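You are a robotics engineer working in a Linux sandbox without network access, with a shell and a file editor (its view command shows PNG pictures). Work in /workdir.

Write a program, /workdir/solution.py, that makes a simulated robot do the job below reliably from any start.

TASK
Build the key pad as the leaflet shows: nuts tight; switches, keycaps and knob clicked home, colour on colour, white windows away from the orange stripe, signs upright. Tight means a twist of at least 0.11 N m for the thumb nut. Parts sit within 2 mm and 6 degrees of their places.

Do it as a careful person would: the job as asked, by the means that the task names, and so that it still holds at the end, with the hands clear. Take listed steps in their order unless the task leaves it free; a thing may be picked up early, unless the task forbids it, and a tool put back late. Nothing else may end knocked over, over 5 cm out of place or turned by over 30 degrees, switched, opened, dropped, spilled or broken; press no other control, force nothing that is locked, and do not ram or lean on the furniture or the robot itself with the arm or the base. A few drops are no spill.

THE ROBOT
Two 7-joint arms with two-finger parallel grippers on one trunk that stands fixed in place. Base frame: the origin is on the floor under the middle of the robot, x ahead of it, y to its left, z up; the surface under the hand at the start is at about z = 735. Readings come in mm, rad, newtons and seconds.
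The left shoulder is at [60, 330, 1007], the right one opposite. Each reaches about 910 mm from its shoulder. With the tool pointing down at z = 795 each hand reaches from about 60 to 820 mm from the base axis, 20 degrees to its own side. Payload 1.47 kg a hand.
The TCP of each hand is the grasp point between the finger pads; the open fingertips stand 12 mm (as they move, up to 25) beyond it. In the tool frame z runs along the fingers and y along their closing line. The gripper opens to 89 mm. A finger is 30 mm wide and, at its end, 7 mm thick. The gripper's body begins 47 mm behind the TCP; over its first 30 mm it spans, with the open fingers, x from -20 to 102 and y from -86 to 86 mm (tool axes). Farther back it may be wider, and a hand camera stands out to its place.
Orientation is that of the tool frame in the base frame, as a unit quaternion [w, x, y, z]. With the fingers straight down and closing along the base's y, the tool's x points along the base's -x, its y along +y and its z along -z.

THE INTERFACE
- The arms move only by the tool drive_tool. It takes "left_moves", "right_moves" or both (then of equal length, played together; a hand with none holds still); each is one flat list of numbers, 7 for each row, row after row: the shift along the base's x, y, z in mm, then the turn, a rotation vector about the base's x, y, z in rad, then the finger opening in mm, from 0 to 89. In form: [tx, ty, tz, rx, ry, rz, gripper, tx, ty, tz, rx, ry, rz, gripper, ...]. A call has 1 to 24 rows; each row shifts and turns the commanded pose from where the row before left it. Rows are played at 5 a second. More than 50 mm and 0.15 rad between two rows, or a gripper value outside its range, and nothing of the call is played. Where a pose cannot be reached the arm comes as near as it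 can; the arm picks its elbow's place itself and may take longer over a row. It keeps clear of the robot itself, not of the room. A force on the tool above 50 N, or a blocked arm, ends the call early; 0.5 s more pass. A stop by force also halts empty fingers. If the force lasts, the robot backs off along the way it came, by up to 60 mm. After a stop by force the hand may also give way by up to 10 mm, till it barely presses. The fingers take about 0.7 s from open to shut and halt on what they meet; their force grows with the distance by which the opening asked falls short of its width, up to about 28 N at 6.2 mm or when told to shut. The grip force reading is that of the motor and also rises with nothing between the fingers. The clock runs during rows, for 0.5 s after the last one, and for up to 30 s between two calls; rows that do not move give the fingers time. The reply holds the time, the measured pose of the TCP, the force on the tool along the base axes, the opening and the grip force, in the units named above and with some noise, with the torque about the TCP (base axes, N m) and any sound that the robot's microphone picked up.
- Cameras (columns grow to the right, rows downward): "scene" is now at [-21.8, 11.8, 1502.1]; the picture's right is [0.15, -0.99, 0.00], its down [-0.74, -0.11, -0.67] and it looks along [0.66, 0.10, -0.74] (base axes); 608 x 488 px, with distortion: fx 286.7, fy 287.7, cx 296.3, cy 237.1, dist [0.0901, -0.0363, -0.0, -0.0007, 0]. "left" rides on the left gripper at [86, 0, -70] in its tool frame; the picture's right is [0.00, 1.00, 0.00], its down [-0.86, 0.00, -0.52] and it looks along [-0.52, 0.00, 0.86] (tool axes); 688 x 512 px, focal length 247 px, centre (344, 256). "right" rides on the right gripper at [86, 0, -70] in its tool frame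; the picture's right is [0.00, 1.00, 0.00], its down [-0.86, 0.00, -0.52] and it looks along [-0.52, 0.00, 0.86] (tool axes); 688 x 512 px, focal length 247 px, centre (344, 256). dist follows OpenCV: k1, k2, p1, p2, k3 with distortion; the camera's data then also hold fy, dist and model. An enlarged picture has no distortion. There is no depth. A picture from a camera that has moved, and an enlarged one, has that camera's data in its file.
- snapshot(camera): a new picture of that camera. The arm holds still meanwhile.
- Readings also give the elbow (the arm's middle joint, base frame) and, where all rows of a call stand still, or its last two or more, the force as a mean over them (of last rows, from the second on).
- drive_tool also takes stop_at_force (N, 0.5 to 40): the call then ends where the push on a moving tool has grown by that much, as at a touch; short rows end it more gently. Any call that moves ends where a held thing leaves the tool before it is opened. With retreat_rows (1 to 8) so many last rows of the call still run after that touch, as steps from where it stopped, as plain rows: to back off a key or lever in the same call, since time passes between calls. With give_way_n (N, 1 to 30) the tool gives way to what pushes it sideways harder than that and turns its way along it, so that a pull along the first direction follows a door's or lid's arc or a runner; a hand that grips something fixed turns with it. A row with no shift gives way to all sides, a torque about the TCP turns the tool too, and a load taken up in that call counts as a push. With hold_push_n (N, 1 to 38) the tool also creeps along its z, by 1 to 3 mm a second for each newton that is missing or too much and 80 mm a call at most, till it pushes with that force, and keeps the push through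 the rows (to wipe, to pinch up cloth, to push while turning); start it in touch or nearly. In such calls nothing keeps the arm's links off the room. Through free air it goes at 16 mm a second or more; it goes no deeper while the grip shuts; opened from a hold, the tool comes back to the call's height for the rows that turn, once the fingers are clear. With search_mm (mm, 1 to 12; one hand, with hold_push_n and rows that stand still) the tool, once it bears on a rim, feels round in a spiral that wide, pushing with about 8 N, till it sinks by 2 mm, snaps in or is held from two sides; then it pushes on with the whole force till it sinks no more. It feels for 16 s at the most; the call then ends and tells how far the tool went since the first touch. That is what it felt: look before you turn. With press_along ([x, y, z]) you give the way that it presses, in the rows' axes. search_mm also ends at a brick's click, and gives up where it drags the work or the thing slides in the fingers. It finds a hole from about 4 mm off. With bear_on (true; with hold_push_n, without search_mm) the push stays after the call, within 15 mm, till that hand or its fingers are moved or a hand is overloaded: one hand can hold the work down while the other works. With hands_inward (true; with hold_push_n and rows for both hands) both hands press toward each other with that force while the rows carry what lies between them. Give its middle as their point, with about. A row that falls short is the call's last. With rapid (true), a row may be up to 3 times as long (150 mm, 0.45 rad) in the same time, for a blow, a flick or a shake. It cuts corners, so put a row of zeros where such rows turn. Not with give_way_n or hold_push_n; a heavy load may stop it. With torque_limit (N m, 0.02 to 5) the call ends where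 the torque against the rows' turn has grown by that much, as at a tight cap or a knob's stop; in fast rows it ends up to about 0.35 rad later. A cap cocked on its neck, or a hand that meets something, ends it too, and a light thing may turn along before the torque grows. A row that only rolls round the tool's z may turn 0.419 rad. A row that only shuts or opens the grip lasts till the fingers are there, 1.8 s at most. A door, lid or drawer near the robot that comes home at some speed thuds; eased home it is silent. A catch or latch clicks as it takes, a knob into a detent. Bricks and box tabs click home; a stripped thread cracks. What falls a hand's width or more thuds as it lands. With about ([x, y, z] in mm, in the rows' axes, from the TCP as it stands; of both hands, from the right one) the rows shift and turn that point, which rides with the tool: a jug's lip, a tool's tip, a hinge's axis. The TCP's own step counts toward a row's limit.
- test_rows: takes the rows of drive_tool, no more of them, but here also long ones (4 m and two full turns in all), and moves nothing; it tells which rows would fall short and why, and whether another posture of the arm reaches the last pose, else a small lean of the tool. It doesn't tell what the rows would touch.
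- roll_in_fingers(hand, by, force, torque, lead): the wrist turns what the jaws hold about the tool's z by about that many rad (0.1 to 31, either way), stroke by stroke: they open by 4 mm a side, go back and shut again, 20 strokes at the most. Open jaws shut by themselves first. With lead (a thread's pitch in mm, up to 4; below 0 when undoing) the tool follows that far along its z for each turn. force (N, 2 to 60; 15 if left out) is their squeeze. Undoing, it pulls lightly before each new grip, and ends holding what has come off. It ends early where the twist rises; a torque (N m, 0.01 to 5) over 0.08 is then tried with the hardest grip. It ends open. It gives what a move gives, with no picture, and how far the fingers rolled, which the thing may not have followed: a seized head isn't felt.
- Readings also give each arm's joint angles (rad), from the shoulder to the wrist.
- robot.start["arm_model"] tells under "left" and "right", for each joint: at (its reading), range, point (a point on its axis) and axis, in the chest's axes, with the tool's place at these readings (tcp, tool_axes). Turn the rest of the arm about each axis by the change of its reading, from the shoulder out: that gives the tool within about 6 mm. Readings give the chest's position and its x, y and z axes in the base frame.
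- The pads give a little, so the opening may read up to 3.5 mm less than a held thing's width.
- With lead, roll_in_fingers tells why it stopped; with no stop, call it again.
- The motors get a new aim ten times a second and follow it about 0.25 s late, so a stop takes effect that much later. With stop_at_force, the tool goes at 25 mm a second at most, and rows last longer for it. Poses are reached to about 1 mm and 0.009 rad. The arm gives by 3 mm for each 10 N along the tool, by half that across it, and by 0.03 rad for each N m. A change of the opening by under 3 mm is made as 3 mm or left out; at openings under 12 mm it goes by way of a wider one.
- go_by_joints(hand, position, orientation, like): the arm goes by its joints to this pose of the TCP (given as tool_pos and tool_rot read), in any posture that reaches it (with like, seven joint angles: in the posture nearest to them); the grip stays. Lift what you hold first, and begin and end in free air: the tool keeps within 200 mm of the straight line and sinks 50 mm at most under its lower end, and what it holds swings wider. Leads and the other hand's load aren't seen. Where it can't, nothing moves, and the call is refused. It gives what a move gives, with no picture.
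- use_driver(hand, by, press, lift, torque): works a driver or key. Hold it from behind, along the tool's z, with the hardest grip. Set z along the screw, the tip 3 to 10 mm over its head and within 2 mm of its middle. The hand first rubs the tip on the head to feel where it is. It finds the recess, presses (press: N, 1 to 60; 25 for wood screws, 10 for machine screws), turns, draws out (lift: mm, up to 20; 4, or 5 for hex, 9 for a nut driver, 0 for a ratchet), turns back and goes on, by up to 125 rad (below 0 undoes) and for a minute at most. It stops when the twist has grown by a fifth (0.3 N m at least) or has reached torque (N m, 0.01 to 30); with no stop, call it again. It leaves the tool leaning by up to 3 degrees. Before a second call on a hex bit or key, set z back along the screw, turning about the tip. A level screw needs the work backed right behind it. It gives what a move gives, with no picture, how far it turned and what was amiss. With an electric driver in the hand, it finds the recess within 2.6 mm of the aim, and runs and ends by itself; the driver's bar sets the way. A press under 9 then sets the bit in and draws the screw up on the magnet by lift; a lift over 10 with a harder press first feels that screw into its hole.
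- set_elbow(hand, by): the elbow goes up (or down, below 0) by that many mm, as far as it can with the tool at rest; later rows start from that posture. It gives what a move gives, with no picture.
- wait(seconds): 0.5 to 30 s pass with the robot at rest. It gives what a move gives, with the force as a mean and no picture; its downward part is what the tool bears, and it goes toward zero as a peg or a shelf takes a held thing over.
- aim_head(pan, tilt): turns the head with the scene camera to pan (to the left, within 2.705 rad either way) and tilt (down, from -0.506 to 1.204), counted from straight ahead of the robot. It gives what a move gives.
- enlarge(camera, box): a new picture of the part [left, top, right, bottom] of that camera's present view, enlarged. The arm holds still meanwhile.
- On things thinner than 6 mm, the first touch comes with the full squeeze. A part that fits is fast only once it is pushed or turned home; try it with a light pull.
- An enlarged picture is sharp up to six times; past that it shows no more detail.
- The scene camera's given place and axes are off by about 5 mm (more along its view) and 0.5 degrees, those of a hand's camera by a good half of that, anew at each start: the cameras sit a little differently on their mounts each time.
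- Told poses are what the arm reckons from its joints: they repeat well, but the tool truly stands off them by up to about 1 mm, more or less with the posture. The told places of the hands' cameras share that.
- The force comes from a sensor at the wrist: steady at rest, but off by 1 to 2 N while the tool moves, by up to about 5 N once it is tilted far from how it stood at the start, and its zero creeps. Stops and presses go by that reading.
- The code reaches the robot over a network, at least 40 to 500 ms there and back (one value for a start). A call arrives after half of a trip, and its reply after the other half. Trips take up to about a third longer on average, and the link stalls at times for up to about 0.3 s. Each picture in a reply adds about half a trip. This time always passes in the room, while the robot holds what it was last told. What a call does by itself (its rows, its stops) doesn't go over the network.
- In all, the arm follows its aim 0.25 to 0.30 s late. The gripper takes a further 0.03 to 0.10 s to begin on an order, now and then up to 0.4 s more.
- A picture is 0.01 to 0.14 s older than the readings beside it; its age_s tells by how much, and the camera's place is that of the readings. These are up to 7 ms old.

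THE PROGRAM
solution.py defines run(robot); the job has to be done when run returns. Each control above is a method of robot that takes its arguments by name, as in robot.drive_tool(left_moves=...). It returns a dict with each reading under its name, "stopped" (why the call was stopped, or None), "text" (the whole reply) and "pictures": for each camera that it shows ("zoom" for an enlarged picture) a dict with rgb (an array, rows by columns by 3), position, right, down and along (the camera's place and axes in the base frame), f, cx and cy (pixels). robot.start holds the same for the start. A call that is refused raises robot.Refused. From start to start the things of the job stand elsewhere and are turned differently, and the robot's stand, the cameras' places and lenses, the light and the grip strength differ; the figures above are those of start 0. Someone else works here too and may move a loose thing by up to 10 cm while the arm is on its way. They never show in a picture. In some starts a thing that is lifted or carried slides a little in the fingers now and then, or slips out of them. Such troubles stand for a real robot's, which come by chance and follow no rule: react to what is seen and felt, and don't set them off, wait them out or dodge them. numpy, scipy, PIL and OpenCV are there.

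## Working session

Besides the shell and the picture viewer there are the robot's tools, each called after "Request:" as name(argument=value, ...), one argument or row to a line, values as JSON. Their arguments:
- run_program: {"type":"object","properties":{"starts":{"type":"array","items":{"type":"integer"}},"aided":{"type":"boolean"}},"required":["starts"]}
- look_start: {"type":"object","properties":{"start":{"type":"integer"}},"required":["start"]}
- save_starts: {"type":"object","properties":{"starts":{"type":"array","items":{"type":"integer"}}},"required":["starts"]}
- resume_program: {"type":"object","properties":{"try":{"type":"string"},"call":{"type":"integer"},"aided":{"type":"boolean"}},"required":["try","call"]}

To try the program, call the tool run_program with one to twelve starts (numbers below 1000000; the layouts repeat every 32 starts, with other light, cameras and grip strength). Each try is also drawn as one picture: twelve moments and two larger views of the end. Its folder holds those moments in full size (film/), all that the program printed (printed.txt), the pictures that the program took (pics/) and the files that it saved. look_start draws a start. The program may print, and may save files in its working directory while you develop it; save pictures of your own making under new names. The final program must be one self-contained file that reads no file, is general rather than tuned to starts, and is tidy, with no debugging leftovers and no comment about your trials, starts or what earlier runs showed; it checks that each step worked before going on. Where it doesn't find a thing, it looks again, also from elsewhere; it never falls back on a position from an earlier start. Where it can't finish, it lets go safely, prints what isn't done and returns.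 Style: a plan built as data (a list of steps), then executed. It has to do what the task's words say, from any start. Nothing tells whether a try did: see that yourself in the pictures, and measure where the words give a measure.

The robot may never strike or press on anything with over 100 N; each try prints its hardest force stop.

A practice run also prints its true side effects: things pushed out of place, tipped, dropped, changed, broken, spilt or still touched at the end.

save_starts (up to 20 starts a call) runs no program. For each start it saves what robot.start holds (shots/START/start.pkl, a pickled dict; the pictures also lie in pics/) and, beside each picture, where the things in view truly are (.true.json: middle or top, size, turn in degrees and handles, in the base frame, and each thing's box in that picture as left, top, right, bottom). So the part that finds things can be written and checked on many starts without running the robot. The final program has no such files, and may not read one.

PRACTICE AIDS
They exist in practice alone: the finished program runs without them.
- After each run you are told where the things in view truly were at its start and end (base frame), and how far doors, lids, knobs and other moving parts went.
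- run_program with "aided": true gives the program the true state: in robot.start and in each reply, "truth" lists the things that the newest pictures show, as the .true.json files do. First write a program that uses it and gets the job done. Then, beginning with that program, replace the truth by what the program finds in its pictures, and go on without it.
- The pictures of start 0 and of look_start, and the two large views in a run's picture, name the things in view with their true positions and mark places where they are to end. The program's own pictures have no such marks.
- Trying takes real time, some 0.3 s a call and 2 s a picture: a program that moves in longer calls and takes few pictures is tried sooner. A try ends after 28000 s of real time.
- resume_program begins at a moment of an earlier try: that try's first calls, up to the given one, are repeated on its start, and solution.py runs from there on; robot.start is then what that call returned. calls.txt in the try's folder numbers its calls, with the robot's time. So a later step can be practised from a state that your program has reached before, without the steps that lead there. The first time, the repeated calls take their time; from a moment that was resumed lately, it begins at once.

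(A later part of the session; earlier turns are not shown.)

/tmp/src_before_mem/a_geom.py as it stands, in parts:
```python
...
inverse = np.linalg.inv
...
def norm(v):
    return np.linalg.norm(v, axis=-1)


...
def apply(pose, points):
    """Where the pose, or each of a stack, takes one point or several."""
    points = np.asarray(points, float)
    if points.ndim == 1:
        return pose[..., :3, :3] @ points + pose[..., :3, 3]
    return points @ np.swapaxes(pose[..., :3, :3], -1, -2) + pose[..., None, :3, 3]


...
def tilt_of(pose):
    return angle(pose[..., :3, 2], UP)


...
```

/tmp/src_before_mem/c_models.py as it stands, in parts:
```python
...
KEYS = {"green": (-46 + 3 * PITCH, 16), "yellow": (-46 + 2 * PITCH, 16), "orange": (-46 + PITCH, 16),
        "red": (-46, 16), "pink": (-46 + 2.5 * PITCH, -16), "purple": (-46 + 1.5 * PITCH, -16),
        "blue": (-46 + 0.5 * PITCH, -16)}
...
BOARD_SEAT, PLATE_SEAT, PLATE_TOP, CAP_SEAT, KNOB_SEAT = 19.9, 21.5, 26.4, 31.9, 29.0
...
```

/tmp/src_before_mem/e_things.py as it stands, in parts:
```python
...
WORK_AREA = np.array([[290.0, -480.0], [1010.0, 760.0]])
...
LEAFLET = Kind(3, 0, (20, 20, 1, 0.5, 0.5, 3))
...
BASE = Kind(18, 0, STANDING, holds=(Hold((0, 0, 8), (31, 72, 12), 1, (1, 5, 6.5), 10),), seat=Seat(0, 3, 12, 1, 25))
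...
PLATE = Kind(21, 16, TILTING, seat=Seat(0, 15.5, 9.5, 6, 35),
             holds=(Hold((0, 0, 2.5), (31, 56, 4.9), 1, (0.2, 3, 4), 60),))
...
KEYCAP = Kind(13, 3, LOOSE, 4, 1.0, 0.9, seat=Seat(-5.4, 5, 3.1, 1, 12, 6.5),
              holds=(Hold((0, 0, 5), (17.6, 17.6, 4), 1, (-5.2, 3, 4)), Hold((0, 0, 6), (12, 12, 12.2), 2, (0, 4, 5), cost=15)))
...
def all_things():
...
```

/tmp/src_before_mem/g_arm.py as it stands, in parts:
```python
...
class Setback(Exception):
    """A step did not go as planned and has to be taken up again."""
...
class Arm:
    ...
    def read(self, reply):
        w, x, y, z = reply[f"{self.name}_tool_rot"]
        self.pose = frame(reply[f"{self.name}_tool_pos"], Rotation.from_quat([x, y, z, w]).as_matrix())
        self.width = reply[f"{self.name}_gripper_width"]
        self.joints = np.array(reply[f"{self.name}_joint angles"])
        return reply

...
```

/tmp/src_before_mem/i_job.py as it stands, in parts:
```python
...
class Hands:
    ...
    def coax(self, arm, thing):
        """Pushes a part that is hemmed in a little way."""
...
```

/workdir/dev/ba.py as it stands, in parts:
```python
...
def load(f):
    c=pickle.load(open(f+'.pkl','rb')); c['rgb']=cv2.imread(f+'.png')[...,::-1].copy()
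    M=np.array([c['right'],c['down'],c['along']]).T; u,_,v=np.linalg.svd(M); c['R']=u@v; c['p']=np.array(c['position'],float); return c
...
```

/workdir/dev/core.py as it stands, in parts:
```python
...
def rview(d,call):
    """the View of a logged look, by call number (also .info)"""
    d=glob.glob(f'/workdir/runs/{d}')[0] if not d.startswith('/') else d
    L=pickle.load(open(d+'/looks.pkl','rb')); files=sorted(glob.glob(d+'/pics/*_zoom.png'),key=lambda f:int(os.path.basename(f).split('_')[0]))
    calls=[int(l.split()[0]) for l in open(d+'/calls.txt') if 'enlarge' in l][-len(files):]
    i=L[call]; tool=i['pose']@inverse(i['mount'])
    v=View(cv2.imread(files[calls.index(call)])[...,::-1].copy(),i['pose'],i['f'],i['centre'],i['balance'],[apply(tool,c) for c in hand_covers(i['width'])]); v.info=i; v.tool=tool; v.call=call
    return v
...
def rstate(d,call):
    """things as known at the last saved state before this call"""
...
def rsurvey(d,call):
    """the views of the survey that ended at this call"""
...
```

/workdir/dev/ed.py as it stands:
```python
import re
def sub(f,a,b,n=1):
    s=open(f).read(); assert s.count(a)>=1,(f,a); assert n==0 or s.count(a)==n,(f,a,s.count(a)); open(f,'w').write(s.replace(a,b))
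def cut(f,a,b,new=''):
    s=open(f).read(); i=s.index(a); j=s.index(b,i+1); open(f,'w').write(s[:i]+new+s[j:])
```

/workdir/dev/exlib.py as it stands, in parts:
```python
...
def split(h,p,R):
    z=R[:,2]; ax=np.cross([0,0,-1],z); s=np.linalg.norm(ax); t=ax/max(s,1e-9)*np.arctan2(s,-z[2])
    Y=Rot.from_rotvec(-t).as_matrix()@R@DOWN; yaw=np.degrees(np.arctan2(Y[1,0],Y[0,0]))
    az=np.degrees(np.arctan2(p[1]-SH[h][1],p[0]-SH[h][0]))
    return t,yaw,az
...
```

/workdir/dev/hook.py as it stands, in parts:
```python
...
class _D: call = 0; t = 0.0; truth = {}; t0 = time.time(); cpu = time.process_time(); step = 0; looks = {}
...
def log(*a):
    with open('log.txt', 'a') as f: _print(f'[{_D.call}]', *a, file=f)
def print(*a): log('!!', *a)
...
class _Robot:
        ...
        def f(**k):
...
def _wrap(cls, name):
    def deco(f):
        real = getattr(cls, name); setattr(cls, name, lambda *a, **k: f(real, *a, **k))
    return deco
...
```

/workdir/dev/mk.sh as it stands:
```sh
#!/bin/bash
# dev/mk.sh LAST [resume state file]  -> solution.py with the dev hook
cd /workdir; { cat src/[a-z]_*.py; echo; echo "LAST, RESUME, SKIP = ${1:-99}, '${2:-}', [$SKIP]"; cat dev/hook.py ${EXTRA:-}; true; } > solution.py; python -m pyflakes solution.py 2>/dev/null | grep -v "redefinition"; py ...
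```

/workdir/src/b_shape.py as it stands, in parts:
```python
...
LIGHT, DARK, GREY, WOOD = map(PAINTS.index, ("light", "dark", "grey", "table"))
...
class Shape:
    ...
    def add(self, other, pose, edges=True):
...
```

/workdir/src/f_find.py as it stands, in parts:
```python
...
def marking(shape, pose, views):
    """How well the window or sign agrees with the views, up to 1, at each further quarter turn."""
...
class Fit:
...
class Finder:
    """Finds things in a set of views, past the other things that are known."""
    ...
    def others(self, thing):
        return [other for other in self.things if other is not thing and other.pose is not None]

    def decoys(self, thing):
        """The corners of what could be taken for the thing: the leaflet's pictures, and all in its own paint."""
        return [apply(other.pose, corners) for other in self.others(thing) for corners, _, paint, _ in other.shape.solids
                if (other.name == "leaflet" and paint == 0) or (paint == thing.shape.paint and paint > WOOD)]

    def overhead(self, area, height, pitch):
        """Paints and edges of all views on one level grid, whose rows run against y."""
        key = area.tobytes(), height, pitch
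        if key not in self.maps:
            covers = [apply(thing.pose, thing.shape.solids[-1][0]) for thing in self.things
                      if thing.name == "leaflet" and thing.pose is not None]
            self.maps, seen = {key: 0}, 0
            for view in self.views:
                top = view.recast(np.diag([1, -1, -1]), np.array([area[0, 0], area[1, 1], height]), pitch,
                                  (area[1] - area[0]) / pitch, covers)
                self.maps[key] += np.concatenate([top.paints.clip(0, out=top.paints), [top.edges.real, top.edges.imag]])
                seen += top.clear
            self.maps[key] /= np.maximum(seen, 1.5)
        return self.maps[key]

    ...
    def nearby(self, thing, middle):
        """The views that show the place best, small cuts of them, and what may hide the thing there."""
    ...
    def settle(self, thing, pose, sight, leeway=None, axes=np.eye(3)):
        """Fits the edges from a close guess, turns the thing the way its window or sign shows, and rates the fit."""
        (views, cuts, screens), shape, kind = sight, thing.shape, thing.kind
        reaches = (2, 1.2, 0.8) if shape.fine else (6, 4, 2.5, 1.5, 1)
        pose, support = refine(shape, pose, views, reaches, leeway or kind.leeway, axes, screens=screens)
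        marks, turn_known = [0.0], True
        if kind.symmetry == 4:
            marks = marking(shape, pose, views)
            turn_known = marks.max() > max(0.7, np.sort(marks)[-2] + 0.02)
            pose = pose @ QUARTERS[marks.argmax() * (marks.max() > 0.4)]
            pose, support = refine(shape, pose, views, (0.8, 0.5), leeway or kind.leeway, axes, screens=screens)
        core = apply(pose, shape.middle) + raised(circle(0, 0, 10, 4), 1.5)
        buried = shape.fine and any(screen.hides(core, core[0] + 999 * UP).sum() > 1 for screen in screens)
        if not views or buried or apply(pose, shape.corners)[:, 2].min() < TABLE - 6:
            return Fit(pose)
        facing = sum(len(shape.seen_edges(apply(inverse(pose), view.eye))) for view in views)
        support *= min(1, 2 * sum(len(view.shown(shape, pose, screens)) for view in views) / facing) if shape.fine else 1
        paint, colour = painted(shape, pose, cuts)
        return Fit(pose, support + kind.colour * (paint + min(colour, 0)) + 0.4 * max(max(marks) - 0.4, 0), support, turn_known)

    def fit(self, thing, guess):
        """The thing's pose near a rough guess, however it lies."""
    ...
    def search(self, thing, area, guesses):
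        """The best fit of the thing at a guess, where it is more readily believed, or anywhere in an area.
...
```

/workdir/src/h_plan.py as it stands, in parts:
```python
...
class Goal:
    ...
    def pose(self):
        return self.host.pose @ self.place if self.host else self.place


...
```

```bash
cd /workdir; cat > /tmp/t1.py <<'EOF'
exec(open('/workdir/dev/core.py').read())
def mk(F,t,f): return marking(t.shape,f.pose,F.nearby(t,apply(f.pose,t.shape.middle))[0]).max()
for run in ['021_start7','021_start14','021_start9','021_start11']:
    L=open(f'/workdir/runs/{run}/log.txt').read()
    part=L.split('==== STEP 12')[1].split('==== STEP 13')[0]
    c=int(re.findall(r'\[(\d+)\] locate',part)[-1]); looks=pickle.load(open(f'/workdir/runs/{run}/looks.pkl','rb'))
    cs=[k for k in sorted(looks) if k<=c][-2:]; V=[rview(run,k) for k in cs]; T=rstate(run,c-1); F=Finder(V,T.values()); b=T['base']; o=[]
    for n in ['green','yellow','orange','pink','purple']:
        t=T[n+' keycap']; g=b.pose@t.place; f=F.fit(t,g); o.append(f'{n[:2]} {f.score:.2f} m{mk(F,t,f):.2f} t{tilt_of(f.pose):.0f}')
    print(run,' | '.join(o))
    c=int(re.findall(r'\[(\d+)\] survey',L)[0]); V=rsurvey(run,c); T=rstate(run,c); F=Finder(V,T.values())
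    print('   survey',[f'{n[:2]} {mk(F,T[n+" keycap"],T[n+" keycap"]):.2f} t{tilt_of(T[n+" keycap"].pose):.0f}' for n in KEYS])
for run in ['021_start8','021_start13']:
    L=open(f'/workdir/runs/{run}/log.txt').read()
    c=int(re.findall(r'\[(\d+)\] survey',L)[-1]); V=rsurvey(run,c); T=rstate(run,c); F=Finder(V,T.values()); b=T['base']; o=[]
    for n in list(KEYS)[1:]:
        t=T[n+' keycap']; g=b.pose@t.place; f=F.fit(t,g); o.append(f'{n[:2]} {f.score:.2f} m{mk(F,t,f):.2f} t{tilt_of(f.pose):.0f}')
    print(run,' | '.join(o))
EOF
OMP_NUM_THREADS=1 python /tmp/t1.py
```

```text
021_start7 gr 0.95 m0.91 t1 | ye 0.43 m0.15 t5 | or 0.48 m0.25 t4 | pi 0.48 m0.17 t3 | pu 0.52 m0.08 t4
   survey ['gr 0.80 t0', 'ye 0.88 t2', 'or 0.78 t1', 're 0.89 t2', 'pi 0.88 t3', 'pu 0.76 t3', 'bl 0.85 t4']
021_start14 gr 1.00 m0.88 t2 | ye 0.45 m-0.16 t6 | or 0.67 m0.45 t9 | pi 0.47 m0.06 t8 | pu 0.51 m0.22 t7
   survey ['gr 0.77 t1', 'ye 0.85 t2', 'or 0.77 t1', 're 0.88 t1', 'pi 0.87 t1', 'pu 0.74 t1', 'bl 0.83 t2']
021_start9 gr 0.71 m0.88 t4 | ye 0.44 m0.06 t4 | or 0.88 m0.26 t8 | pi 0.52 m0.12 t2 | pu 0.47 m0.07 t4
   survey ['gr 0.77 t2', 'ye 0.87 t2', 'or 0.77 t0', 're 0.88 t3', 'pi 0.86 t0', 'pu 0.74 t2', 'bl 0.84 t1']
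021_start11 gr 0.99 m0.90 t2 | ye 0.44 m-0.01 t4 | or 0.64 m0.28 t1 | pi 0.45 m0.21 t2 | pu 0.42 m0.09 t1
   survey ['gr 0.78 t1', 'ye 0.87 t3', 'or 0.77 t0', 're 0.88 t1', 'pi 0.87 t1', 'pu 0.75 t1', 'bl 0.85 t0']
021_start8 ye 1.37 m0.86 t5 | or 0.76 m0.11 t79 | re 0.45 m0.28 t7 | pi 0.88 m-0.04 t35 | pu 0.54 m0.08 t9 | bl 0.50 m0.03 t11
021_start13 ye 1.34 m0.86 t3 | or 0.26 m0.17 t3 | re 0.26 m0.29 t6 | pi 0.39 m0.23 t9 | pu 0.37 m0.07 t12 | bl 0.92 m-0.03 t48
```

```bash
cd /workdir; cat > /tmp/e.py <<'EOF'
exec(open('/workdir/dev/ed.py').read())
f='src/f_find.py'
sub(f,'''        return Fit(pose, support + kind.colour * (paint + min(colour, 0)) + 0.4 * max(max(marks) - 0.4, 0), support, turn_known)
''','''        mark = 1.5 * (max(marks) - 0.62) if kind is KEYCAP and tilt_of(pose) < 20 else 0.4 * max(max(marks) - 0.4, 0)
        return Fit(pose, support + kind.colour * (paint + min(colour, 0)) + mark, support, turn_known)
''')
cut(f,'''        """The corners of what could be taken''','''
    def overhead''','''        """The corners of what could be taken for the thing: the leaflet's pictures, and all that shows its own paint."""
        covered = PLATE_SEAT + 1 if all(other.kind is not PLATE for other in self.things) else 0
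        return [apply(other.pose, corners) for other in self.others(thing) for corners, _, paint, _ in other.shape.solids
                if (other.kind is LEAFLET and paint == 0) or (paint == thing.shape.paint and paint > WOOD)
                if not (other.kind is BASE and BOARD_SEAT < corners[:, 2].mean() < covered)]
''')
sub(f,'if thing.name == "leaflet" and','if thing.kind is LEAFLET and')
EOF
python /tmp/e.py; cat >> /tmp/t1.py <<'EOF'
for run in ['021_start7','021_start14','021_start9','021_start11','021_start13','019_start2']:
    L=open(f'/workdir/runs/{run}/log.txt').read()
    part=L.split('==== STEP 5 ')[1].split('==== STEP 6')[0]
    c=int(re.findall(r'\[(\d+)\] locate',part)[-1]); looks=pickle.load(open(f'/workdir/runs/{run}/looks.pkl','rb'))
    cs=[k for k in sorted(looks) if k<=c][-2:]; V=[rview(run,k) for k in cs]; T=rstate(run,c-1); F=Finder(V,T.values()); b=T['base']
    t=T['green switch']; g=b.pose@t.place; f=F.fit(t,g); print(run,f'{f.score:.2f} m{mk(F,t,f):.2f}',f.turn_known,(inverse(g)@f.pose)[:3,3])
EOF
OMP_NUM_THREADS=1 python /tmp/t1.py | grep -v survey
```

```text
021_start7 gr 1.91 m0.90 t0 | ye -0.23 m0.15 t5 | or -0.09 m0.25 t4 | pi -0.17 m0.17 t3 | pu -0.30 m0.08 t4
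021_start14 gr 1.79 m0.88 t2 | ye -0.71 m-0.16 t6 | or 0.39 m0.45 t9 | pi -0.39 m0.06 t8 | pu -0.09 m0.22 t7
021_start9 gr 1.79 m0.89 t2 | ye -0.38 m0.06 t4 | or 0.32 m0.26 t8 | pi -0.22 m0.12 t2 | pu -0.34 m0.07 t4
021_start11 gr 1.89 m0.90 t2 | ye -0.37 m-0.01 t4 | or 0.12 m0.28 t1 | pi -0.16 m0.21 t2 | pu -0.37 m0.09 t1
021_start8 ye 1.56 m0.86 t5 | or 0.76 m0.11 t79 | re -0.07 m0.28 t7 | pi 0.88 m-0.04 t35 | pu -0.24 m0.08 t9 | bl -0.43 m0.03 t11
021_start13 ye 1.51 m0.86 t3 | or -0.41 m0.17 t3 | re -0.27 m0.29 t6 | pi -0.22 m0.23 t9 | pu -0.46 m0.07 t12 | bl 0.92 m-0.03 t48
021_start7 1.67 m0.95 True [-0.23 -0.97  0.08]
021_start14 1.87 m0.95 True [-0.7   0.22  0.2 ]
021_start9 1.84 m0.96 True [-1.02  0.24  0.68]
021_start11 1.86 m0.95 True [0.08 0.28 0.58]
021_start13 1.74 m0.93 True [-0.4   0.48  0.98]
019_start2 1.79 m0.93 True [0.45 0.6  0.8 ]
```

```bash
cd /workdir; cat > /tmp/e.py <<'EOF'
exec(open('/workdir/dev/ed.py').read())
f='src/f_find.py'
sub(f,'''        mark = 1.5 * (max(marks) - 0.62) if kind is KEYCAP and tilt_of(pose) < 20 else 0.4 * max(max(marks) - 0.4, 0)
''','''        sign_due = kind is KEYCAP and tilt_of(pose) < 55 and any(marks)
        mark = 1.5 * (max(marks) - 0.62) if sign_due else 0.4 * max(max(marks) - 0.4, 0)
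''')
EOF
python /tmp/e.py; cat > dev/regsurvey.py <<'EOF'
"""re-run the first survey of logged runs; print parts that are missing, weak or differ from the logged close look"""
exec(open('/workdir/dev/core.py').read())
for run in sys.argv[1:]:
    L=open(f'/workdir/runs/{run}/log.txt').read(); c=int(re.findall(r'\[(\d+)\] survey',L)[0]); V=rsurvey(run,c); T=rstate(run,c)
    W=all_things(); F=Finder(V,W.values()); S={}
    for t in W.values():
        if not t.shape.fine: f=F.search(t,WORK_AREA,[]); t.pose=f.pose if f.score>=t.kind.good else None; S[t.name]=f.score
    for demand,t in product((1,.7),[t for t in W.values() if t.shape.fine]):
        if t.pose is None:
            f=F.search(t,WORK_AREA,[]); S[t.name]=f.score
            if f.score>=demand*t.kind.good: t.pose=f.pose
    o=[]
    for n,t in W.items():
        d=99 if t.pose is None else min([norm(t.middle-x.middle) for m,x in T.items() if x.pose is not None and (m==n or 'nut' in m and 'nut' in n)]+[98])
        if d>4 or S[n]<t.kind.good+.2: o.append(f'{n} s{S[n]:.2f} d{d:.0f}')
    print(run,'; '.join(o),flush=True)
EOF
export OMP_NUM_THREADS=1; (python dev/regsurvey.py 019_start{0,1,2,3,4,5,6,8} > /tmp/o1 2>&1 & python dev/regsurvey.py 021_start{7,9,11,13,14,15,35,8} > /tmp/o2 2>&1; wait); cat /tmp/o1 /tmp/o2
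```

```text
019_start0 
019_start1 orange switch s0.85 d98
019_start2 leaflet s0.73 d1; red switch s0.80 d0; purple switch s1.42 d6; knob s0.67 d2
019_start3 
019_start4 
019_start5 knob s0.69 d1
019_start6 red switch s1.48 d5
019_start8 knob s0.65 d0
021_start7 
021_start9 
021_start11 
021_start13 orange switch s0.81 d0
021_start14 
021_start15 
021_start35 knob s0.69 d98
021_start8 knob s0.66 d1
```

```bash
cd /workdir; cat > /tmp/x2.py <<'EOF'
_D.coaxed = set()
@_wrap(Hands, 'choose_grasp')
def _(real, s, arm, thing, offers):
    if thing.name == 'blue keycap' and thing not in _D.coaxed:
        _D.coaxed.add(thing); s.coax(arm, thing); raise Setback('test push')
    return real(s, arm, thing, offers)
EOF
OMP_NUM_THREADS=1 python dev/tplan.py 1 5 | cut -c1-130; SKIP="" EXTRA=/tmp/x2.py dev/mk.sh 99
```

```text
/workdir/runs/015_start2
board          l tilt   0 worth  67 w6 open 14 lean 25 rel 25 strain 0.59 x-8 bite -7.6 0.2+0.3s
plate          r tilt   1 worth  16 w56 open 14 lean 40 rel 40 strain 1.00 x-2 bite -4.0 0.2+0.3s
orange switch  l tilt 136 worth  -2 w16 open 10 lean 45 rel 91 strain 0.21 x-9 bite 2.7 0.2+0.3s
pink switch    l tilt  48 worth -11 w16 open 6 lean 48 rel 90 strain -0.18 x-10 bite -3.9 0.2+0.3s
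purple switch  l tilt  75 worth -46 w16 open 7 lean 55 rel 122 strain 0.90 x-12 bite 3.6 0.2+0.3s
red keycap     r tilt   3 worth  36 w18 open 10 lean 1 rel 3 strain 0.04 x11 bite -1.6 0.2+0.9s
blue keycap    l tilt   1 worth  69 w18 open 10 lean 10 rel 11 strain 0.55 x-2 bite -9.0 0.3+0.6s
/workdir/runs/015_start10
yellow switch  l tilt 110 worth -10 w16 open 10 lean 1 rel 110 strain 0.53 x-5 bite -3.5 0.3+0.3s
```

Request:
run_program(
  starts=[1,5,8,10,12,13,34,38],
  aided=true,
)

```text
start 1: the program ran to its end; ended at 2406 s after 1361 calls; force stops 0; side effects: none; picture: runs/022_start1/film.png
truly, at the start (base frame, mm): key pad base middle [601.0, 208.0, 752.0], turned -86.0 degrees; circuit board middle [672.0, 497.0, 761.0], turned 94.0 degrees; switch plate middle [712.0, -20.0, 753.0], turned -86.0 degrees; thumb nut middle [641.0, 40.0, 745.0], turned -86.0 degrees; thumb nut middle [644.0, -9.0, 745.0], turned -86.0 degrees; red key switch middle [505.0, 381.0, 749.0], turned -128.0 degrees; red keycap middle [601.0, -52.0, 745.0], turned -14.0 degrees; orange key switch middle [604.0, 489.0, 747.0], turned 18.0 degrees; orange keycap middle [514.0, -122.0, 741.0], turned -19.0 degrees; yellow key switch middle [545.0, 530.0, 748.0], turned -7.0 degrees; yellow keycap middle [530.0, 13.0, 745.0], turned 93.0 degrees; green key switch middle [599.0, 527.0, 748.0], turned -101.0 degrees; green keycap middle [556.0, -83.0, 745.0], turned 32.0 degrees; blue key switch middle [499.0, 498.0, 747.0], turned -3.0 degrees; blue keycap middle [596.0, 42.0, 745.0], turned -86.0 degrees; purple key switch middle [743.0, 440.0, 742.0], turned 143.0 degrees
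truly, at the end (base frame, mm): key pad base middle [401.0, -1.0, 752.0], turned -90.0 degrees; circuit board middle [400.0, -1.0, 766.0], turned -90.0 degrees; switch plate middle [401.0, -1.0, 759.0], turned -89.0 degrees; thumb nut middle [401.0, -75.0, 767.0], turned -118.0 degrees; thumb nut middle [401.0, 73.0, 767.0], turned -88.0 degrees; red key switch middle [417.0, 45.0, 763.0], turned -90.0 degrees; red keycap middle [417.0, 45.0, 773.0], turned -89.0 degrees; orange key switch middle [417.0, 26.0, 763.0], turned -89.0 degrees; orange keycap middle [417.0, 26.0, 773.0], turned -89.0 degrees; yellow key switch middle [417.0, 7.0, 763.0], turned -90.0 degrees; yellow keycap middle [417.0, 7.0, 773.0], turned -90.0 degrees; green key switch middle [417.0, -12.0, 763.0], turned -90.0 degrees; green keycap middle [417.0, -12.0, 773.0], turned -90.0 degrees; blue key switch middle [385.0, 35.0, 763.0], turned -90.0 degrees; blue keycap middle [385.0, 35.0, 773.0], turned -91.0 degrees; purple keycap middle [385.0, 16.0, 773.0], turned -88.0 degrees
end at 2406s step 19 cpu 632 real 6281

start 5: the program ran to its end; ended at 2830 s after 1427 calls; force stops 0; side effects: none; picture: runs/022_start5/film.png
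truly, at the start (base frame, mm): key pad base middle [690.0, 148.0, 752.0], turned -86.0 degrees; circuit board middle [756.0, 390.0, 762.0], turned -88.0 degrees; switch plate middle [801.0, -81.0, 753.0], turned -86.0 degrees; thumb nut middle [707.0, -18.0, 745.0], turned 66.0 degrees; thumb nut middle [734.0, -70.0, 745.0], turned -86.0 degrees; red key switch middle [541.0, 486.0, 742.0], turned -21.0 degrees; red keycap middle [688.0, -65.0, 745.0], turned -86.0 degrees; orange key switch middle [830.0, 444.0, 742.0], turned -97.0 degrees; orange keycap middle [717.0, -176.0, 745.0], turned -161.0 degrees; yellow key switch middle [797.0, 366.0, 746.0], turned 109.0 degrees; yellow keycap middle [641.0, -44.0, 745.0], turned -86.0 degrees; green key switch middle [552.0, 308.0, 744.0], turned 95.0 degrees; green keycap middle [691.0, -110.0, 745.0], turned -86.0 degrees; blue key switch middle [691.0, 349.0, 746.0], turned -97.0 degrees; blue keycap middle [626.0, -3.0, 745.0], turned -28.0 degrees; purple key switch middle [607.0, 476.0, 748.0], turned -125.0 degrees
truly, at the end (base frame, mm): key pad base middle [421.0, -3.0, 752.0], turned -90.0 degrees; circuit board middle [421.0, -3.0, 766.0], turned -89.0 degrees; switch plate middle [421.0, -3.0, 759.0], turned -90.0 degrees; thumb nut middle [421.0, -77.0, 767.0], turned 61.0 degrees; thumb nut middle [421.0, 71.0, 767.0], turned -63.0 degrees; red key switch middle [437.0, 43.0, 763.0], turned -90.0 degrees; red keycap middle [437.0, 43.0, 773.0], turned -90.0 degrees; orange key switch middle [437.0, 24.0, 763.0], turned -90.0 degrees; orange keycap middle [437.0, 24.0, 773.0], turned -89.0 degrees; yellow key switch middle [437.0, 5.0, 763.0], turned -90.0 degrees; yellow keycap middle [437.0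, 5.0, 773.0], turned -90.0 degrees; green key switch middle [437.0, -14.0, 763.0], turned -91.0 degrees; green keycap middle [437.0, -14.0, 773.0], turned -89.0 degrees; blue key switch middle [405.0, 33.0, 763.0], turned -89.0 degrees; blue keycap middle [405.0, 33.0, 773.0], turned -90.0 degrees; purple key switch middle [405.0, 14.0, 763.0], turned -89.0 degrees
end at 2830s step 19 cpu 548 real 6937

start 8: the program ran to its end; ended at 1976 s after 1106 calls; force stops 0; side effects: none; picture: runs/022_start8/film.png
truly, at the start (base frame, mm): key pad base middle [631.0, 138.0, 752.0], turned -95.0 degrees; circuit board middle [755.0, 463.0, 758.0], turned 127.0 degrees; switch plate middle [709.0, -105.0, 753.0], turned -95.0 degrees; thumb nut middle [710.0, 11.0, 741.0], turned 171.0 degrees; thumb nut middle [643.0, -84.0, 745.0], turned -95.0 degrees; red key switch middle [577.0, 290.0, 749.0], turned -38.0 degrees; red keycap middle [599.0, -72.0, 745.0], turned -95.0 degrees; orange key switch middle [771.0, 353.0, 746.0], turned 161.0 degrees; orange keycap middle [538.0, -152.0, 745.0], turned 161.0 degrees; yellow key switch middle [640.0, 393.0, 754.0], turned -95.0 degrees; yellow keycap middle [537.0, -14.0, 745.0], turned -89.0 degrees; green key switch middle [743.0, 347.0, 748.0], turned -28.0 degrees; green keycap middle [577.0, -151.0, 745.0], turned 124.0 degrees; blue key switch middle [613.0, 505.0, 743.0], turned 41.0 degrees; blue keycap middle [603.0, -27.0, 745.0], turned -95.0 degrees; purple key switch middle [633.0, 313.0, 754.0], turned -95.0 degrees
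truly, at the end (base frame, mm): key pad base middle [400.0, -1.0, 752.0], turned -90.0 degrees; circuit board middle [401.0, -1.0, 766.0], turned -90.0 degrees; switch plate middle [401.0, 0.0, 759.0], turned -90.0 degrees; thumb nut middle [401.0, -75.0, 767.0], turned 155.0 degrees; thumb nut middle [400.0, 73.0, 767.0], turned -83.0 degrees; red key switch middle [417.0, 46.0, 763.0], turned -90.0 degrees; red keycap middle [417.0, 46.0, 773.0], turned -90.0 degrees; orange key switch middle [417.0, 27.0, 763.0], turned -90.0 degrees; orange keycap middle [417.0, 27.0, 773.0], turned -90.0 degrees; yellow key switch middle [417.0, 8.0, 763.0], turned -90.0 degrees; yellow keycap middle [417.0, 8.0, 773.0], turned -89.0 degrees; green key switch middle [417.0, -11.0, 763.0], turned -90.0 degrees; green keycap middle [417.0, -11.0, 773.0], turned -93.0 degrees; blue key switch middle [385.0, 36.0, 763.0], turned -90.0 degrees; blue keycap middle [385.0, 36.0, 773.0], turned -90.0 degrees; purple key switch middle [385.0, 17.0, 763.0], turned -90.0 degrees
end at 1976s step 19 cpu 420 real 5271

start 10: the program ran to its end; ended at 2231 s after 1183 calls; force stops 0; side effects: none; picture: runs/022_start10/film.png
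truly, at the start (base frame, mm): key pad base middle [661.0, 53.0, 752.0], turned -100.0 degrees; circuit board middle [787.0, 270.0, 762.0], turned -100.0 degrees; switch plate middle [714.0, -196.0, 753.0], turned -100.0 degrees; thumb nut middle [576.0, -79.0, 745.0], turned -108.0 degrees; thumb nut middle [647.0, -301.0, 741.0], turned -58.0 degrees; red key switch middle [716.0, 285.0, 748.0], turned -110.0 degrees; red keycap middle [608.0, -153.0, 745.0], turned -100.0 degrees; orange key switch middle [618.0, 272.0, 749.0], turned 56.0 degrees; orange keycap middle [580.0, -233.0, 745.0], turned 111.0 degrees; yellow key switch middle [711.0, 247.0, 746.0], turned -167.0 degrees; yellow keycap middle [567.0, -122.0, 745.0], turned -100.0 degrees; green key switch middle [739.0, 415.0, 742.0], turned -169.0 degrees; green keycap middle [600.0, -198.0, 745.0], turned -100.0 degrees; blue key switch middle [625.0, 310.0, 747.0], turned 154.0 degrees; blue keycap middle [682.0, -5.0, 755.0], turned -150.0 degrees; purple key switch middle [688.0, 377.0, 747.0], turned 157.0 degrees
truly, at the end (base frame, mm): key pad base middle [420.0, -2.0, 752.0], turned -90.0 degrees; circuit board middle [420.0, -2.0, 766.0], turned -90.0 degrees; switch plate middle [421.0, -2.0, 759.0], turned -90.0 degrees; thumb nut middle [420.0, 72.0, 767.0], turned -108.0 degrees; thumb nut middle [420.0, -76.0, 767.0], turned -50.0 degrees; red key switch middle [437.0, 44.0, 763.0], turned -89.0 degrees; red keycap middle [437.0, 44.0, 773.0], turned -89.0 degrees; orange key switch middle [437.0, 25.0, 763.0], turned -90.0 degrees; orange keycap middle [437.0, 25.0, 773.0], turned -90.0 degrees; yellow key switch middle [437.0, 6.0, 763.0], turned -89.0 degrees; yellow keycap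 middle [437.0, 6.0, 773.0], turned -91.0 degrees; green key switch middle [437.0, -13.0, 763.0], turned -90.0 degrees; green keycap middle [437.0, -13.0, 773.0], turned -91.0 degrees; blue key switch middle [405.0, 34.0, 763.0], turned -90.0 degrees; blue keycap middle [405.0, 34.0, 773.0], turned -88.0 degrees; purple key switch middle [405.0, 15.0, 763.0], turned -90.0 degrees
end at 2231s step 19 cpu 477 real 5717

start 12: the program ran to its end; ended at 2172 s after 1264 calls; force stops 0; side effects: none; picture: runs/022_start12/film.png
truly, at the start (base frame, mm): key pad base middle [633.0, 143.0, 752.0], turned -94.0 degrees; circuit board middle [735.0, 372.0, 762.0], turned -94.0 degrees; switch plate middle [712.0, -98.0, 753.0], turned -94.0 degrees; thumb nut middle [593.0, 3.0, 745.0], turned 45.0 degrees; thumb nut middle [639.0, -49.0, 745.0], turned 42.0 degrees; red key switch middle [636.0, 359.0, 754.0], turned -94.0 degrees; red keycap middle [548.0, -94.0, 745.0], turned -24.0 degrees; orange key switch middle [572.0, 417.0, 747.0], turned -3.0 degrees; orange keycap middle [551.0, -132.0, 745.0], turned -94.0 degrees; yellow key switch middle [592.0, 512.0, 742.0], turned 174.0 degrees; yellow keycap middle [558.0, -41.0, 745.0], turned -94.0 degrees; green keycap middle [593.0, -97.0, 745.0], turned 6.0 degrees; blue key switch middle [679.0, 444.0, 748.0], turned -68.0 degrees; blue keycap middle [622.0, -181.0, 745.0], turned 21.0 degrees; purple key switch middle [746.0, 491.0, 742.0], turned -126.0 degrees; purple keycap middle [543.0, -170.0, 745.0], turned -13.0 degrees
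truly, at the end (base frame, mm): key pad base middle [401.0, 0.0, 752.0], turned -91.0 degrees; circuit board middle [401.0, 0.0, 766.0], turned -91.0 degrees; switch plate middle [401.0, 0.0, 759.0], turned -91.0 degrees; thumb nut middle [400.0, -74.0, 767.0], turned 32.0 degrees; thumb nut middle [402.0, 74.0, 767.0], turned 58.0 degrees; red key switch middle [418.0, 45.0, 763.0], turned -91.0 degrees; red keycap middle [418.0, 45.0, 773.0], turned -92.0 degrees; orange key switch middle [418.0, 26.0, 763.0], turned -90.0 degrees; orange keycap middle [418.0, 26.0, 773.0], turned -92.0 degrees; yellow key switch middle [417.0, 7.0, 763.0], turned -91.0 degrees; yellow keycap middle [417.0, 7.0, 773.0], turned -92.0 degrees; green key switch middle [417.0, -12.0, 763.0], turned -91.0 degrees; green keycap middle [417.0, -12.0, 773.0], turned -89.0 degrees; blue key switch middle [386.0, 37.0, 763.0], turned -91.0 degrees; blue keycap middle [386.0, 37.0, 773.0], turned -91.0 degrees; purple key switch middle [385.0, 18.0, 763.0], turned -91.0 degrees
end at 2172s step 19 cpu 460 real 5607

start 13: the program ran to its end; ended at 2187 s after 1165 calls; force stops 0; side effects: none; picture: runs/022_start13/film.png
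truly, at the start (base frame, mm): key pad base middle [628.0, 121.0, 752.0], turned -91.0 degrees; circuit board middle [715.0, 355.0, 762.0], turned -91.0 degrees; switch plate middle [722.0, -115.0, 753.0], turned -91.0 degrees; thumb nut middle [665.0, -33.0, 745.0], turned -61.0 degrees; thumb nut middle [647.0, -88.0, 745.0], turned -64.0 degrees; red key switch middle [497.0, 421.0, 742.0], turned 70.0 degrees; red keycap middle [557.0, -81.0, 745.0], turned -14.0 degrees; orange key switch middle [630.0, 353.0, 755.0], turned 70.0 degrees; orange keycap middle [563.0, -159.0, 745.0], turned -91.0 degrees; yellow key switch middle [756.0, 416.0, 746.0], turned 81.0 degrees; yellow keycap middle [549.0, -24.0, 745.0], turned 23.0 degrees; green key switch middle [524.0, 469.0, 742.0], turned 22.0 degrees; green keycap middle [610.0, -137.0, 745.0], turned -91.0 degrees; blue key switch middle [654.0, 430.0, 746.0], turned -111.0 degrees; blue keycap middle [611.0, -45.0, 745.0], turned -91.0 degrees; purple key switch middle [654.0, 401.0, 748.0], turned -92.0 degrees
truly, at the end (base frame, mm): key pad base middle [420.0, -1.0, 752.0], turned -90.0 degrees; circuit board middle [421.0, -1.0, 766.0], turned -89.0 degrees; switch plate middle [421.0, 0.0, 759.0], turned -89.0 degrees; thumb nut middle [420.0, 73.0, 767.0], turned -55.0 degrees; thumb nut middle [421.0, -75.0, 767.0], turned -78.0 degrees; red key switch middle [436.0, 46.0, 763.0], turned -90.0 degrees; red keycap middle [436.0, 46.0, 773.0], turned -89.0 degrees; orange key switch middle [437.0, 27.0, 763.0], turned -90.0 degrees; orange keycap middle [437.0, 27.0, 773.0], turned -90.0 degrees; yellow key switch middle [437.0, 8.0, 763.0], turned -89.0 degrees; yellow keycap middle [437.0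, 8.0, 773.0], turned -89.0 degrees; green key switch middle [437.0, -11.0, 763.0], turned -90.0 degrees; green keycap middle [437.0, -11.0, 773.0], turned -90.0 degrees; blue key switch middle [405.0, 36.0, 763.0], turned -90.0 degrees; blue keycap middle [405.0, 36.0, 773.0], turned -90.0 degrees; purple key switch middle [405.0, 17.0, 763.0], turned -89.0 degrees
end at 2186s step 19 cpu 424 real 5568

start 34: the program ran to its end; ended at 2498 s after 1355 calls; force stops 0; side effects: none; picture: runs/022_start34/film.png
truly, at the start (base frame, mm): key pad base middle [723.0, 152.0, 752.0], turned -94.0 degrees; circuit board middle [824.0, 382.0, 762.0], turned -94.0 degrees; switch plate middle [803.0, -89.0, 753.0], turned -94.0 degrees; thumb nut middle [740.0, -2.0, 745.0], turned -177.0 degrees; thumb nut middle [686.0, -35.0, 745.0], turned 150.0 degrees; red key switch middle [762.0, 445.0, 746.0], turned -85.0 degrees; red keycap middle [601.0, -86.0, 741.0], turned -88.0 degrees; orange key switch middle [575.0, 410.0, 743.0], turned 176.0 degrees; orange keycap middle [642.0, -124.0, 745.0], turned -94.0 degrees; yellow key switch middle [582.0, 498.0, 742.0], turned -11.0 degrees; yellow keycap middle [648.0, -32.0, 745.0], turned -94.0 degrees; green key switch middle [681.0, 484.0, 748.0], turned -171.0 degrees; green keycap middle [689.0, -104.0, 745.0], turned -94.0 degrees; blue key switch middle [654.0, 360.0, 747.0], turned -115.0 degrees; blue keycap middle [648.0, 7.0, 745.0], turned 37.0 degrees; purple key switch middle [905.0, 407.0, 743.0], turned 124.0 degrees
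truly, at the end (base frame, mm): key pad base middle [420.0, -4.0, 752.0], turned -90.0 degrees; circuit board middle [420.0, -5.0, 766.0], turned -90.0 degrees; switch plate middle [420.0, -5.0, 759.0], turned -90.0 degrees; thumb nut middle [420.0, -78.0, 767.0], turned 179.0 degrees; thumb nut middle [420.0, 70.0, 767.0], turned 143.0 degrees; red key switch middle [436.0, 41.0, 763.0], turned -89.0 degrees; red keycap middle [436.0, 41.0, 773.0], turned -89.0 degrees; orange key switch middle [436.0, 22.0, 763.0], turned -90.0 degrees; orange keycap middle [436.0, 22.0, 773.0], turned -92.0 degrees; yellow key switch middle [436.0, 3.0, 763.0], turned -90.0 degrees; yellow keycap middle [436.0, 3.0, 773.0], turned -91.0 degrees; green key switch middle [436.0, -16.0, 763.0], turned -91.0 degrees; green keycap middle [436.0, -16.0, 773.0], turned -89.0 degrees; blue key switch middle [404.0, 32.0, 763.0], turned -91.0 degrees; blue keycap middle [404.0, 32.0, 773.0], turned -91.0 degrees; purple keycap middle [404.0, 13.0, 773.0], turned -89.0 degrees
end at 2498s step 19 cpu 513 real 6256

start 38: the program ran to its end; ended at 2321 s after 1236 calls; force stops 0; side effects: none; picture: runs/022_start38/film.png
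truly, at the start (base frame, mm): key pad base middle [694.0, 148.0, 752.0], turned -96.0 degrees; circuit board middle [653.0, 503.0, 755.0], turned -6.0 degrees; switch plate middle [759.0, -95.0, 753.0], turned -95.0 degrees; thumb nut middle [698.0, -25.0, 745.0], turned -95.0 degrees; thumb nut middle [681.0, -114.0, 745.0], turned -64.0 degrees; red key switch middle [891.0, 384.0, 742.0], turned 142.0 degrees; red keycap middle [649.0, -64.0, 745.0], turned -95.0 degrees; orange key switch middle [748.0, 513.0, 742.0], turned 18.0 degrees; orange keycap middle [581.0, -166.0, 745.0], turned -7.0 degrees; yellow key switch middle [629.0, 404.0, 756.0], turned -41.0 degrees; yellow keycap middle [609.0, -2.0, 745.0], turned -134.0 degrees; green key switch middle [834.0, 447.0, 748.0], turned 109.0 degrees; green keycap middle [646.0, -110.0, 745.0], turned -95.0 degrees; blue key switch middle [636.0, 297.0, 747.0], turned -31.0 degrees; blue keycap middle [653.0, -18.0, 745.0], turned -95.0 degrees; purple key switch middle [780.0, 440.0, 748.0], turned 141.0 degrees
truly, at the end (base frame, mm): key pad base middle [420.0, 0.0, 752.0], turned -90.0 degrees; circuit board middle [420.0, 0.0, 766.0], turned -90.0 degrees; switch plate middle [420.0, 0.0, 759.0], turned -90.0 degrees; thumb nut middle [420.0, -74.0, 767.0], turned -110.0 degrees; thumb nut middle [421.0, 74.0, 767.0], turned -51.0 degrees; red key switch middle [436.0, 46.0, 763.0], turned -91.0 degrees; red keycap middle [436.0, 46.0, 773.0], turned -90.0 degrees; orange key switch middle [436.0, 27.0, 763.0], turned -90.0 degrees; orange keycap middle [436.0, 27.0, 773.0], turned -93.0 degrees; yellow key switch middle [436.0, 7.0, 763.0], turned -89.0 degrees; yellow keycap middle [436.0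, 7.0, 773.0], turned -90.0 degrees; green key switch middle [436.0, -12.0, 763.0], turned -90.0 degrees; green keycap middle [436.0, -12.0, 773.0], turned -91.0 degrees; blue key switch middle [404.0, 36.0, 763.0], turned -90.0 degrees; blue keycap middle [404.0, 36.0, 773.0], turned -89.0 degrees; purple keycap middle [404.0, 17.0, 773.0], turned -91.0 degrees
end at 2321s step 19 cpu 449 real 6073
```

```bash
cd /workdir; mkdir -p bak; cp -r src bak/022; python dev/sum.py 022; grep -h '!!' runs/022_*/log.txt | sed -E 's/^\[[0-9]+\] !! //' | sort | uniq -c | sort -rn | head -40
```

```text
start1 1357 DONE ba:gt bo:gB pl:gB len:gBrrrrrrrrrrrrrT rin:gBrrrrrrrrrrrrrT grs:gB<12> yes:gB<12> ors:g!g!g!Sg!g!SgtgtgB<12> res:gtgB<12> pis:gtgB<12> pus:N!gtgfgB<12> bls:gfgB<12> grk:gB<24> yek:gtgB<24> ork:gB<24> rek:gB<12> pik:gB<12> puk:gB<24> blk:N!gB<12> kn:gB<24>
start5 1423 DONE ba:gt bo:gB pl:gB len:gBrrrrrrrrrrrrrT rin:gBrrrrrrrrrrrrrT grs:gtgtgB<12> yes:gtgB<12> ors:gtgfgB<12> res:gtgfgB<12> pis:gtgB<12> pus:gB<12> bls:gtgfgB<12> grk:g!gtgtgtgB<24> yek:gB<24> ork:gtgB<24> rek:gB<24> pik:gtgB<12> puk:!SgB<24> blk:N!gtgB<24> kn:gB<24>
start8 1102 DONE ba:gt bo:gB pl:gB len:gBrrrrrrrrrrrrrT rin:gBrrrrrrrrrrrrrT grs:gB<12> yes:gB<12> ors:gtgB<12> res:g!gfgB<12> pis:gB<12> pus:gB<12> bls:gtgfgB<12> grk:gB<24> yek:gB<24> ork:gB<12> rek:gB<24> pik:gtgB<12> puk:gB<24> blk:N!gB<24> kn:gB<24>
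start10 1179 DONE ba:N!gtgt bo:gB pl:g!gB len:gBrrrrrrrrrrrrrT rin:gBrrrrrrrrrrrrrT grs:gtgB<12> yes:gtgfgB<12> ors:g!gB<12> res:gB<12> pis:gtgB<12> pus:gtgtgB<12> bls:gfgB<12> grk:gB<24> yek:gB<24> ork:gB<24> rek:gB<12> pik:gB<12> puk:gB<12> blk:gB<12> kn:gB<36>
start12 1260 DONE ba:gt bo:gB pl:gB len:gBrrrrrrrrrrrrrT rin:gBrrrrrrrrrrrrrT grs:gtgB<12> yes:gtgB<12> ors:gfgB<12> res:gB<12> pis:gtgfgfg!tgtg!tgB<12> pus:gtgB<12> bls:gB<12> grk:gB<12> yek:gB<24> ork:gB<24> rek:gB<24> pik:gB<24> puk:gtgB<24> blk:N!g!gB<24> kn:gB<24>
start13 1161 DONE ba:gt bo:gB pl:gB len:gBrrrrrrrrrrrrrT rin:gBrrrrrrrrrrrrrT grs:gtgB<12> yes:gtgfgB<12> ors:gtgB<12> res:gtgfgB<12> pis:gB<12> pus:gB<12> bls:gtgB<12> grk:gB<24> yek:g!gtgB<12> ork:gB<24> rek:gB<24> pik:gB<12> puk:gB<24> blk:N!gB<24> kn:gB<36>
start34 1351 DONE ba:gt bo:gB pl:gBgB len:gBrrrrrrrrrrrrrT rin:gBrrrrrrrrrrrrrT grs:gB<12> yes:g!SgtgB<12> ors:gtgfgB<12> res:gtgfgB<12> pis:gtgB<12> pus:gtgfgB<12> bls:gtgB<12> grk:gB<12> yek:gB<24> ork:gB<12> rek:gtgB<24> pik:gB<12> puk:gB<24> blk:N!gB<24> kn:gB<12>
start38 1232 DONE ba:gt bo:gB pl:gB len:gBrrrrrrrrrrrrrT rin:gBrrrrrrrrrrrrrT grs:gB<12> yes:gB<12> ors:gtgtgB<12> res:gtgtgfgB<12> pis:gB<12> pus:gB<12> bls:gtgfgB<12> grk:gB<24> yek:gB<24> ork:gtgB<24> rek:gB<24> pik:gB<12> puk:gB<24> blk:N!gB<24> kn:gB<12>
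      7 blue keycap: test push
      4 orange switch: the fingers did not close on the orange switch
      2 pink switch: the pink switch has turned in the fingers
      1 yellow switch: the yellow switch is no longer there
      1 yellow keycap: the fingers did not close on the yellow keycap
      1 red switch: the fingers did not close on the red switch
      1 purple switch: the left hand had no grasp on the purple switch
      1 purple keycap: the purple keycap is not where it was
      1 plate: the right hand was stopped: stopped in row 14 (right hand): the held thing left the tool; the commanded pose is now the measured one
      1 orange switch: the orange switch is no longer there
      1 orange switch: the left hand was stopped: stopped in row 17 (left hand): the held thing left the tool; the commanded pose is now the measured one
      1 green keycap: the right hand was stopped: stopped in row 8 (right hand): the held thing left the tool; the commanded pose is now the measured one
      1 blue keycap: the blue keycap has slipped out
      1 base: test push
```

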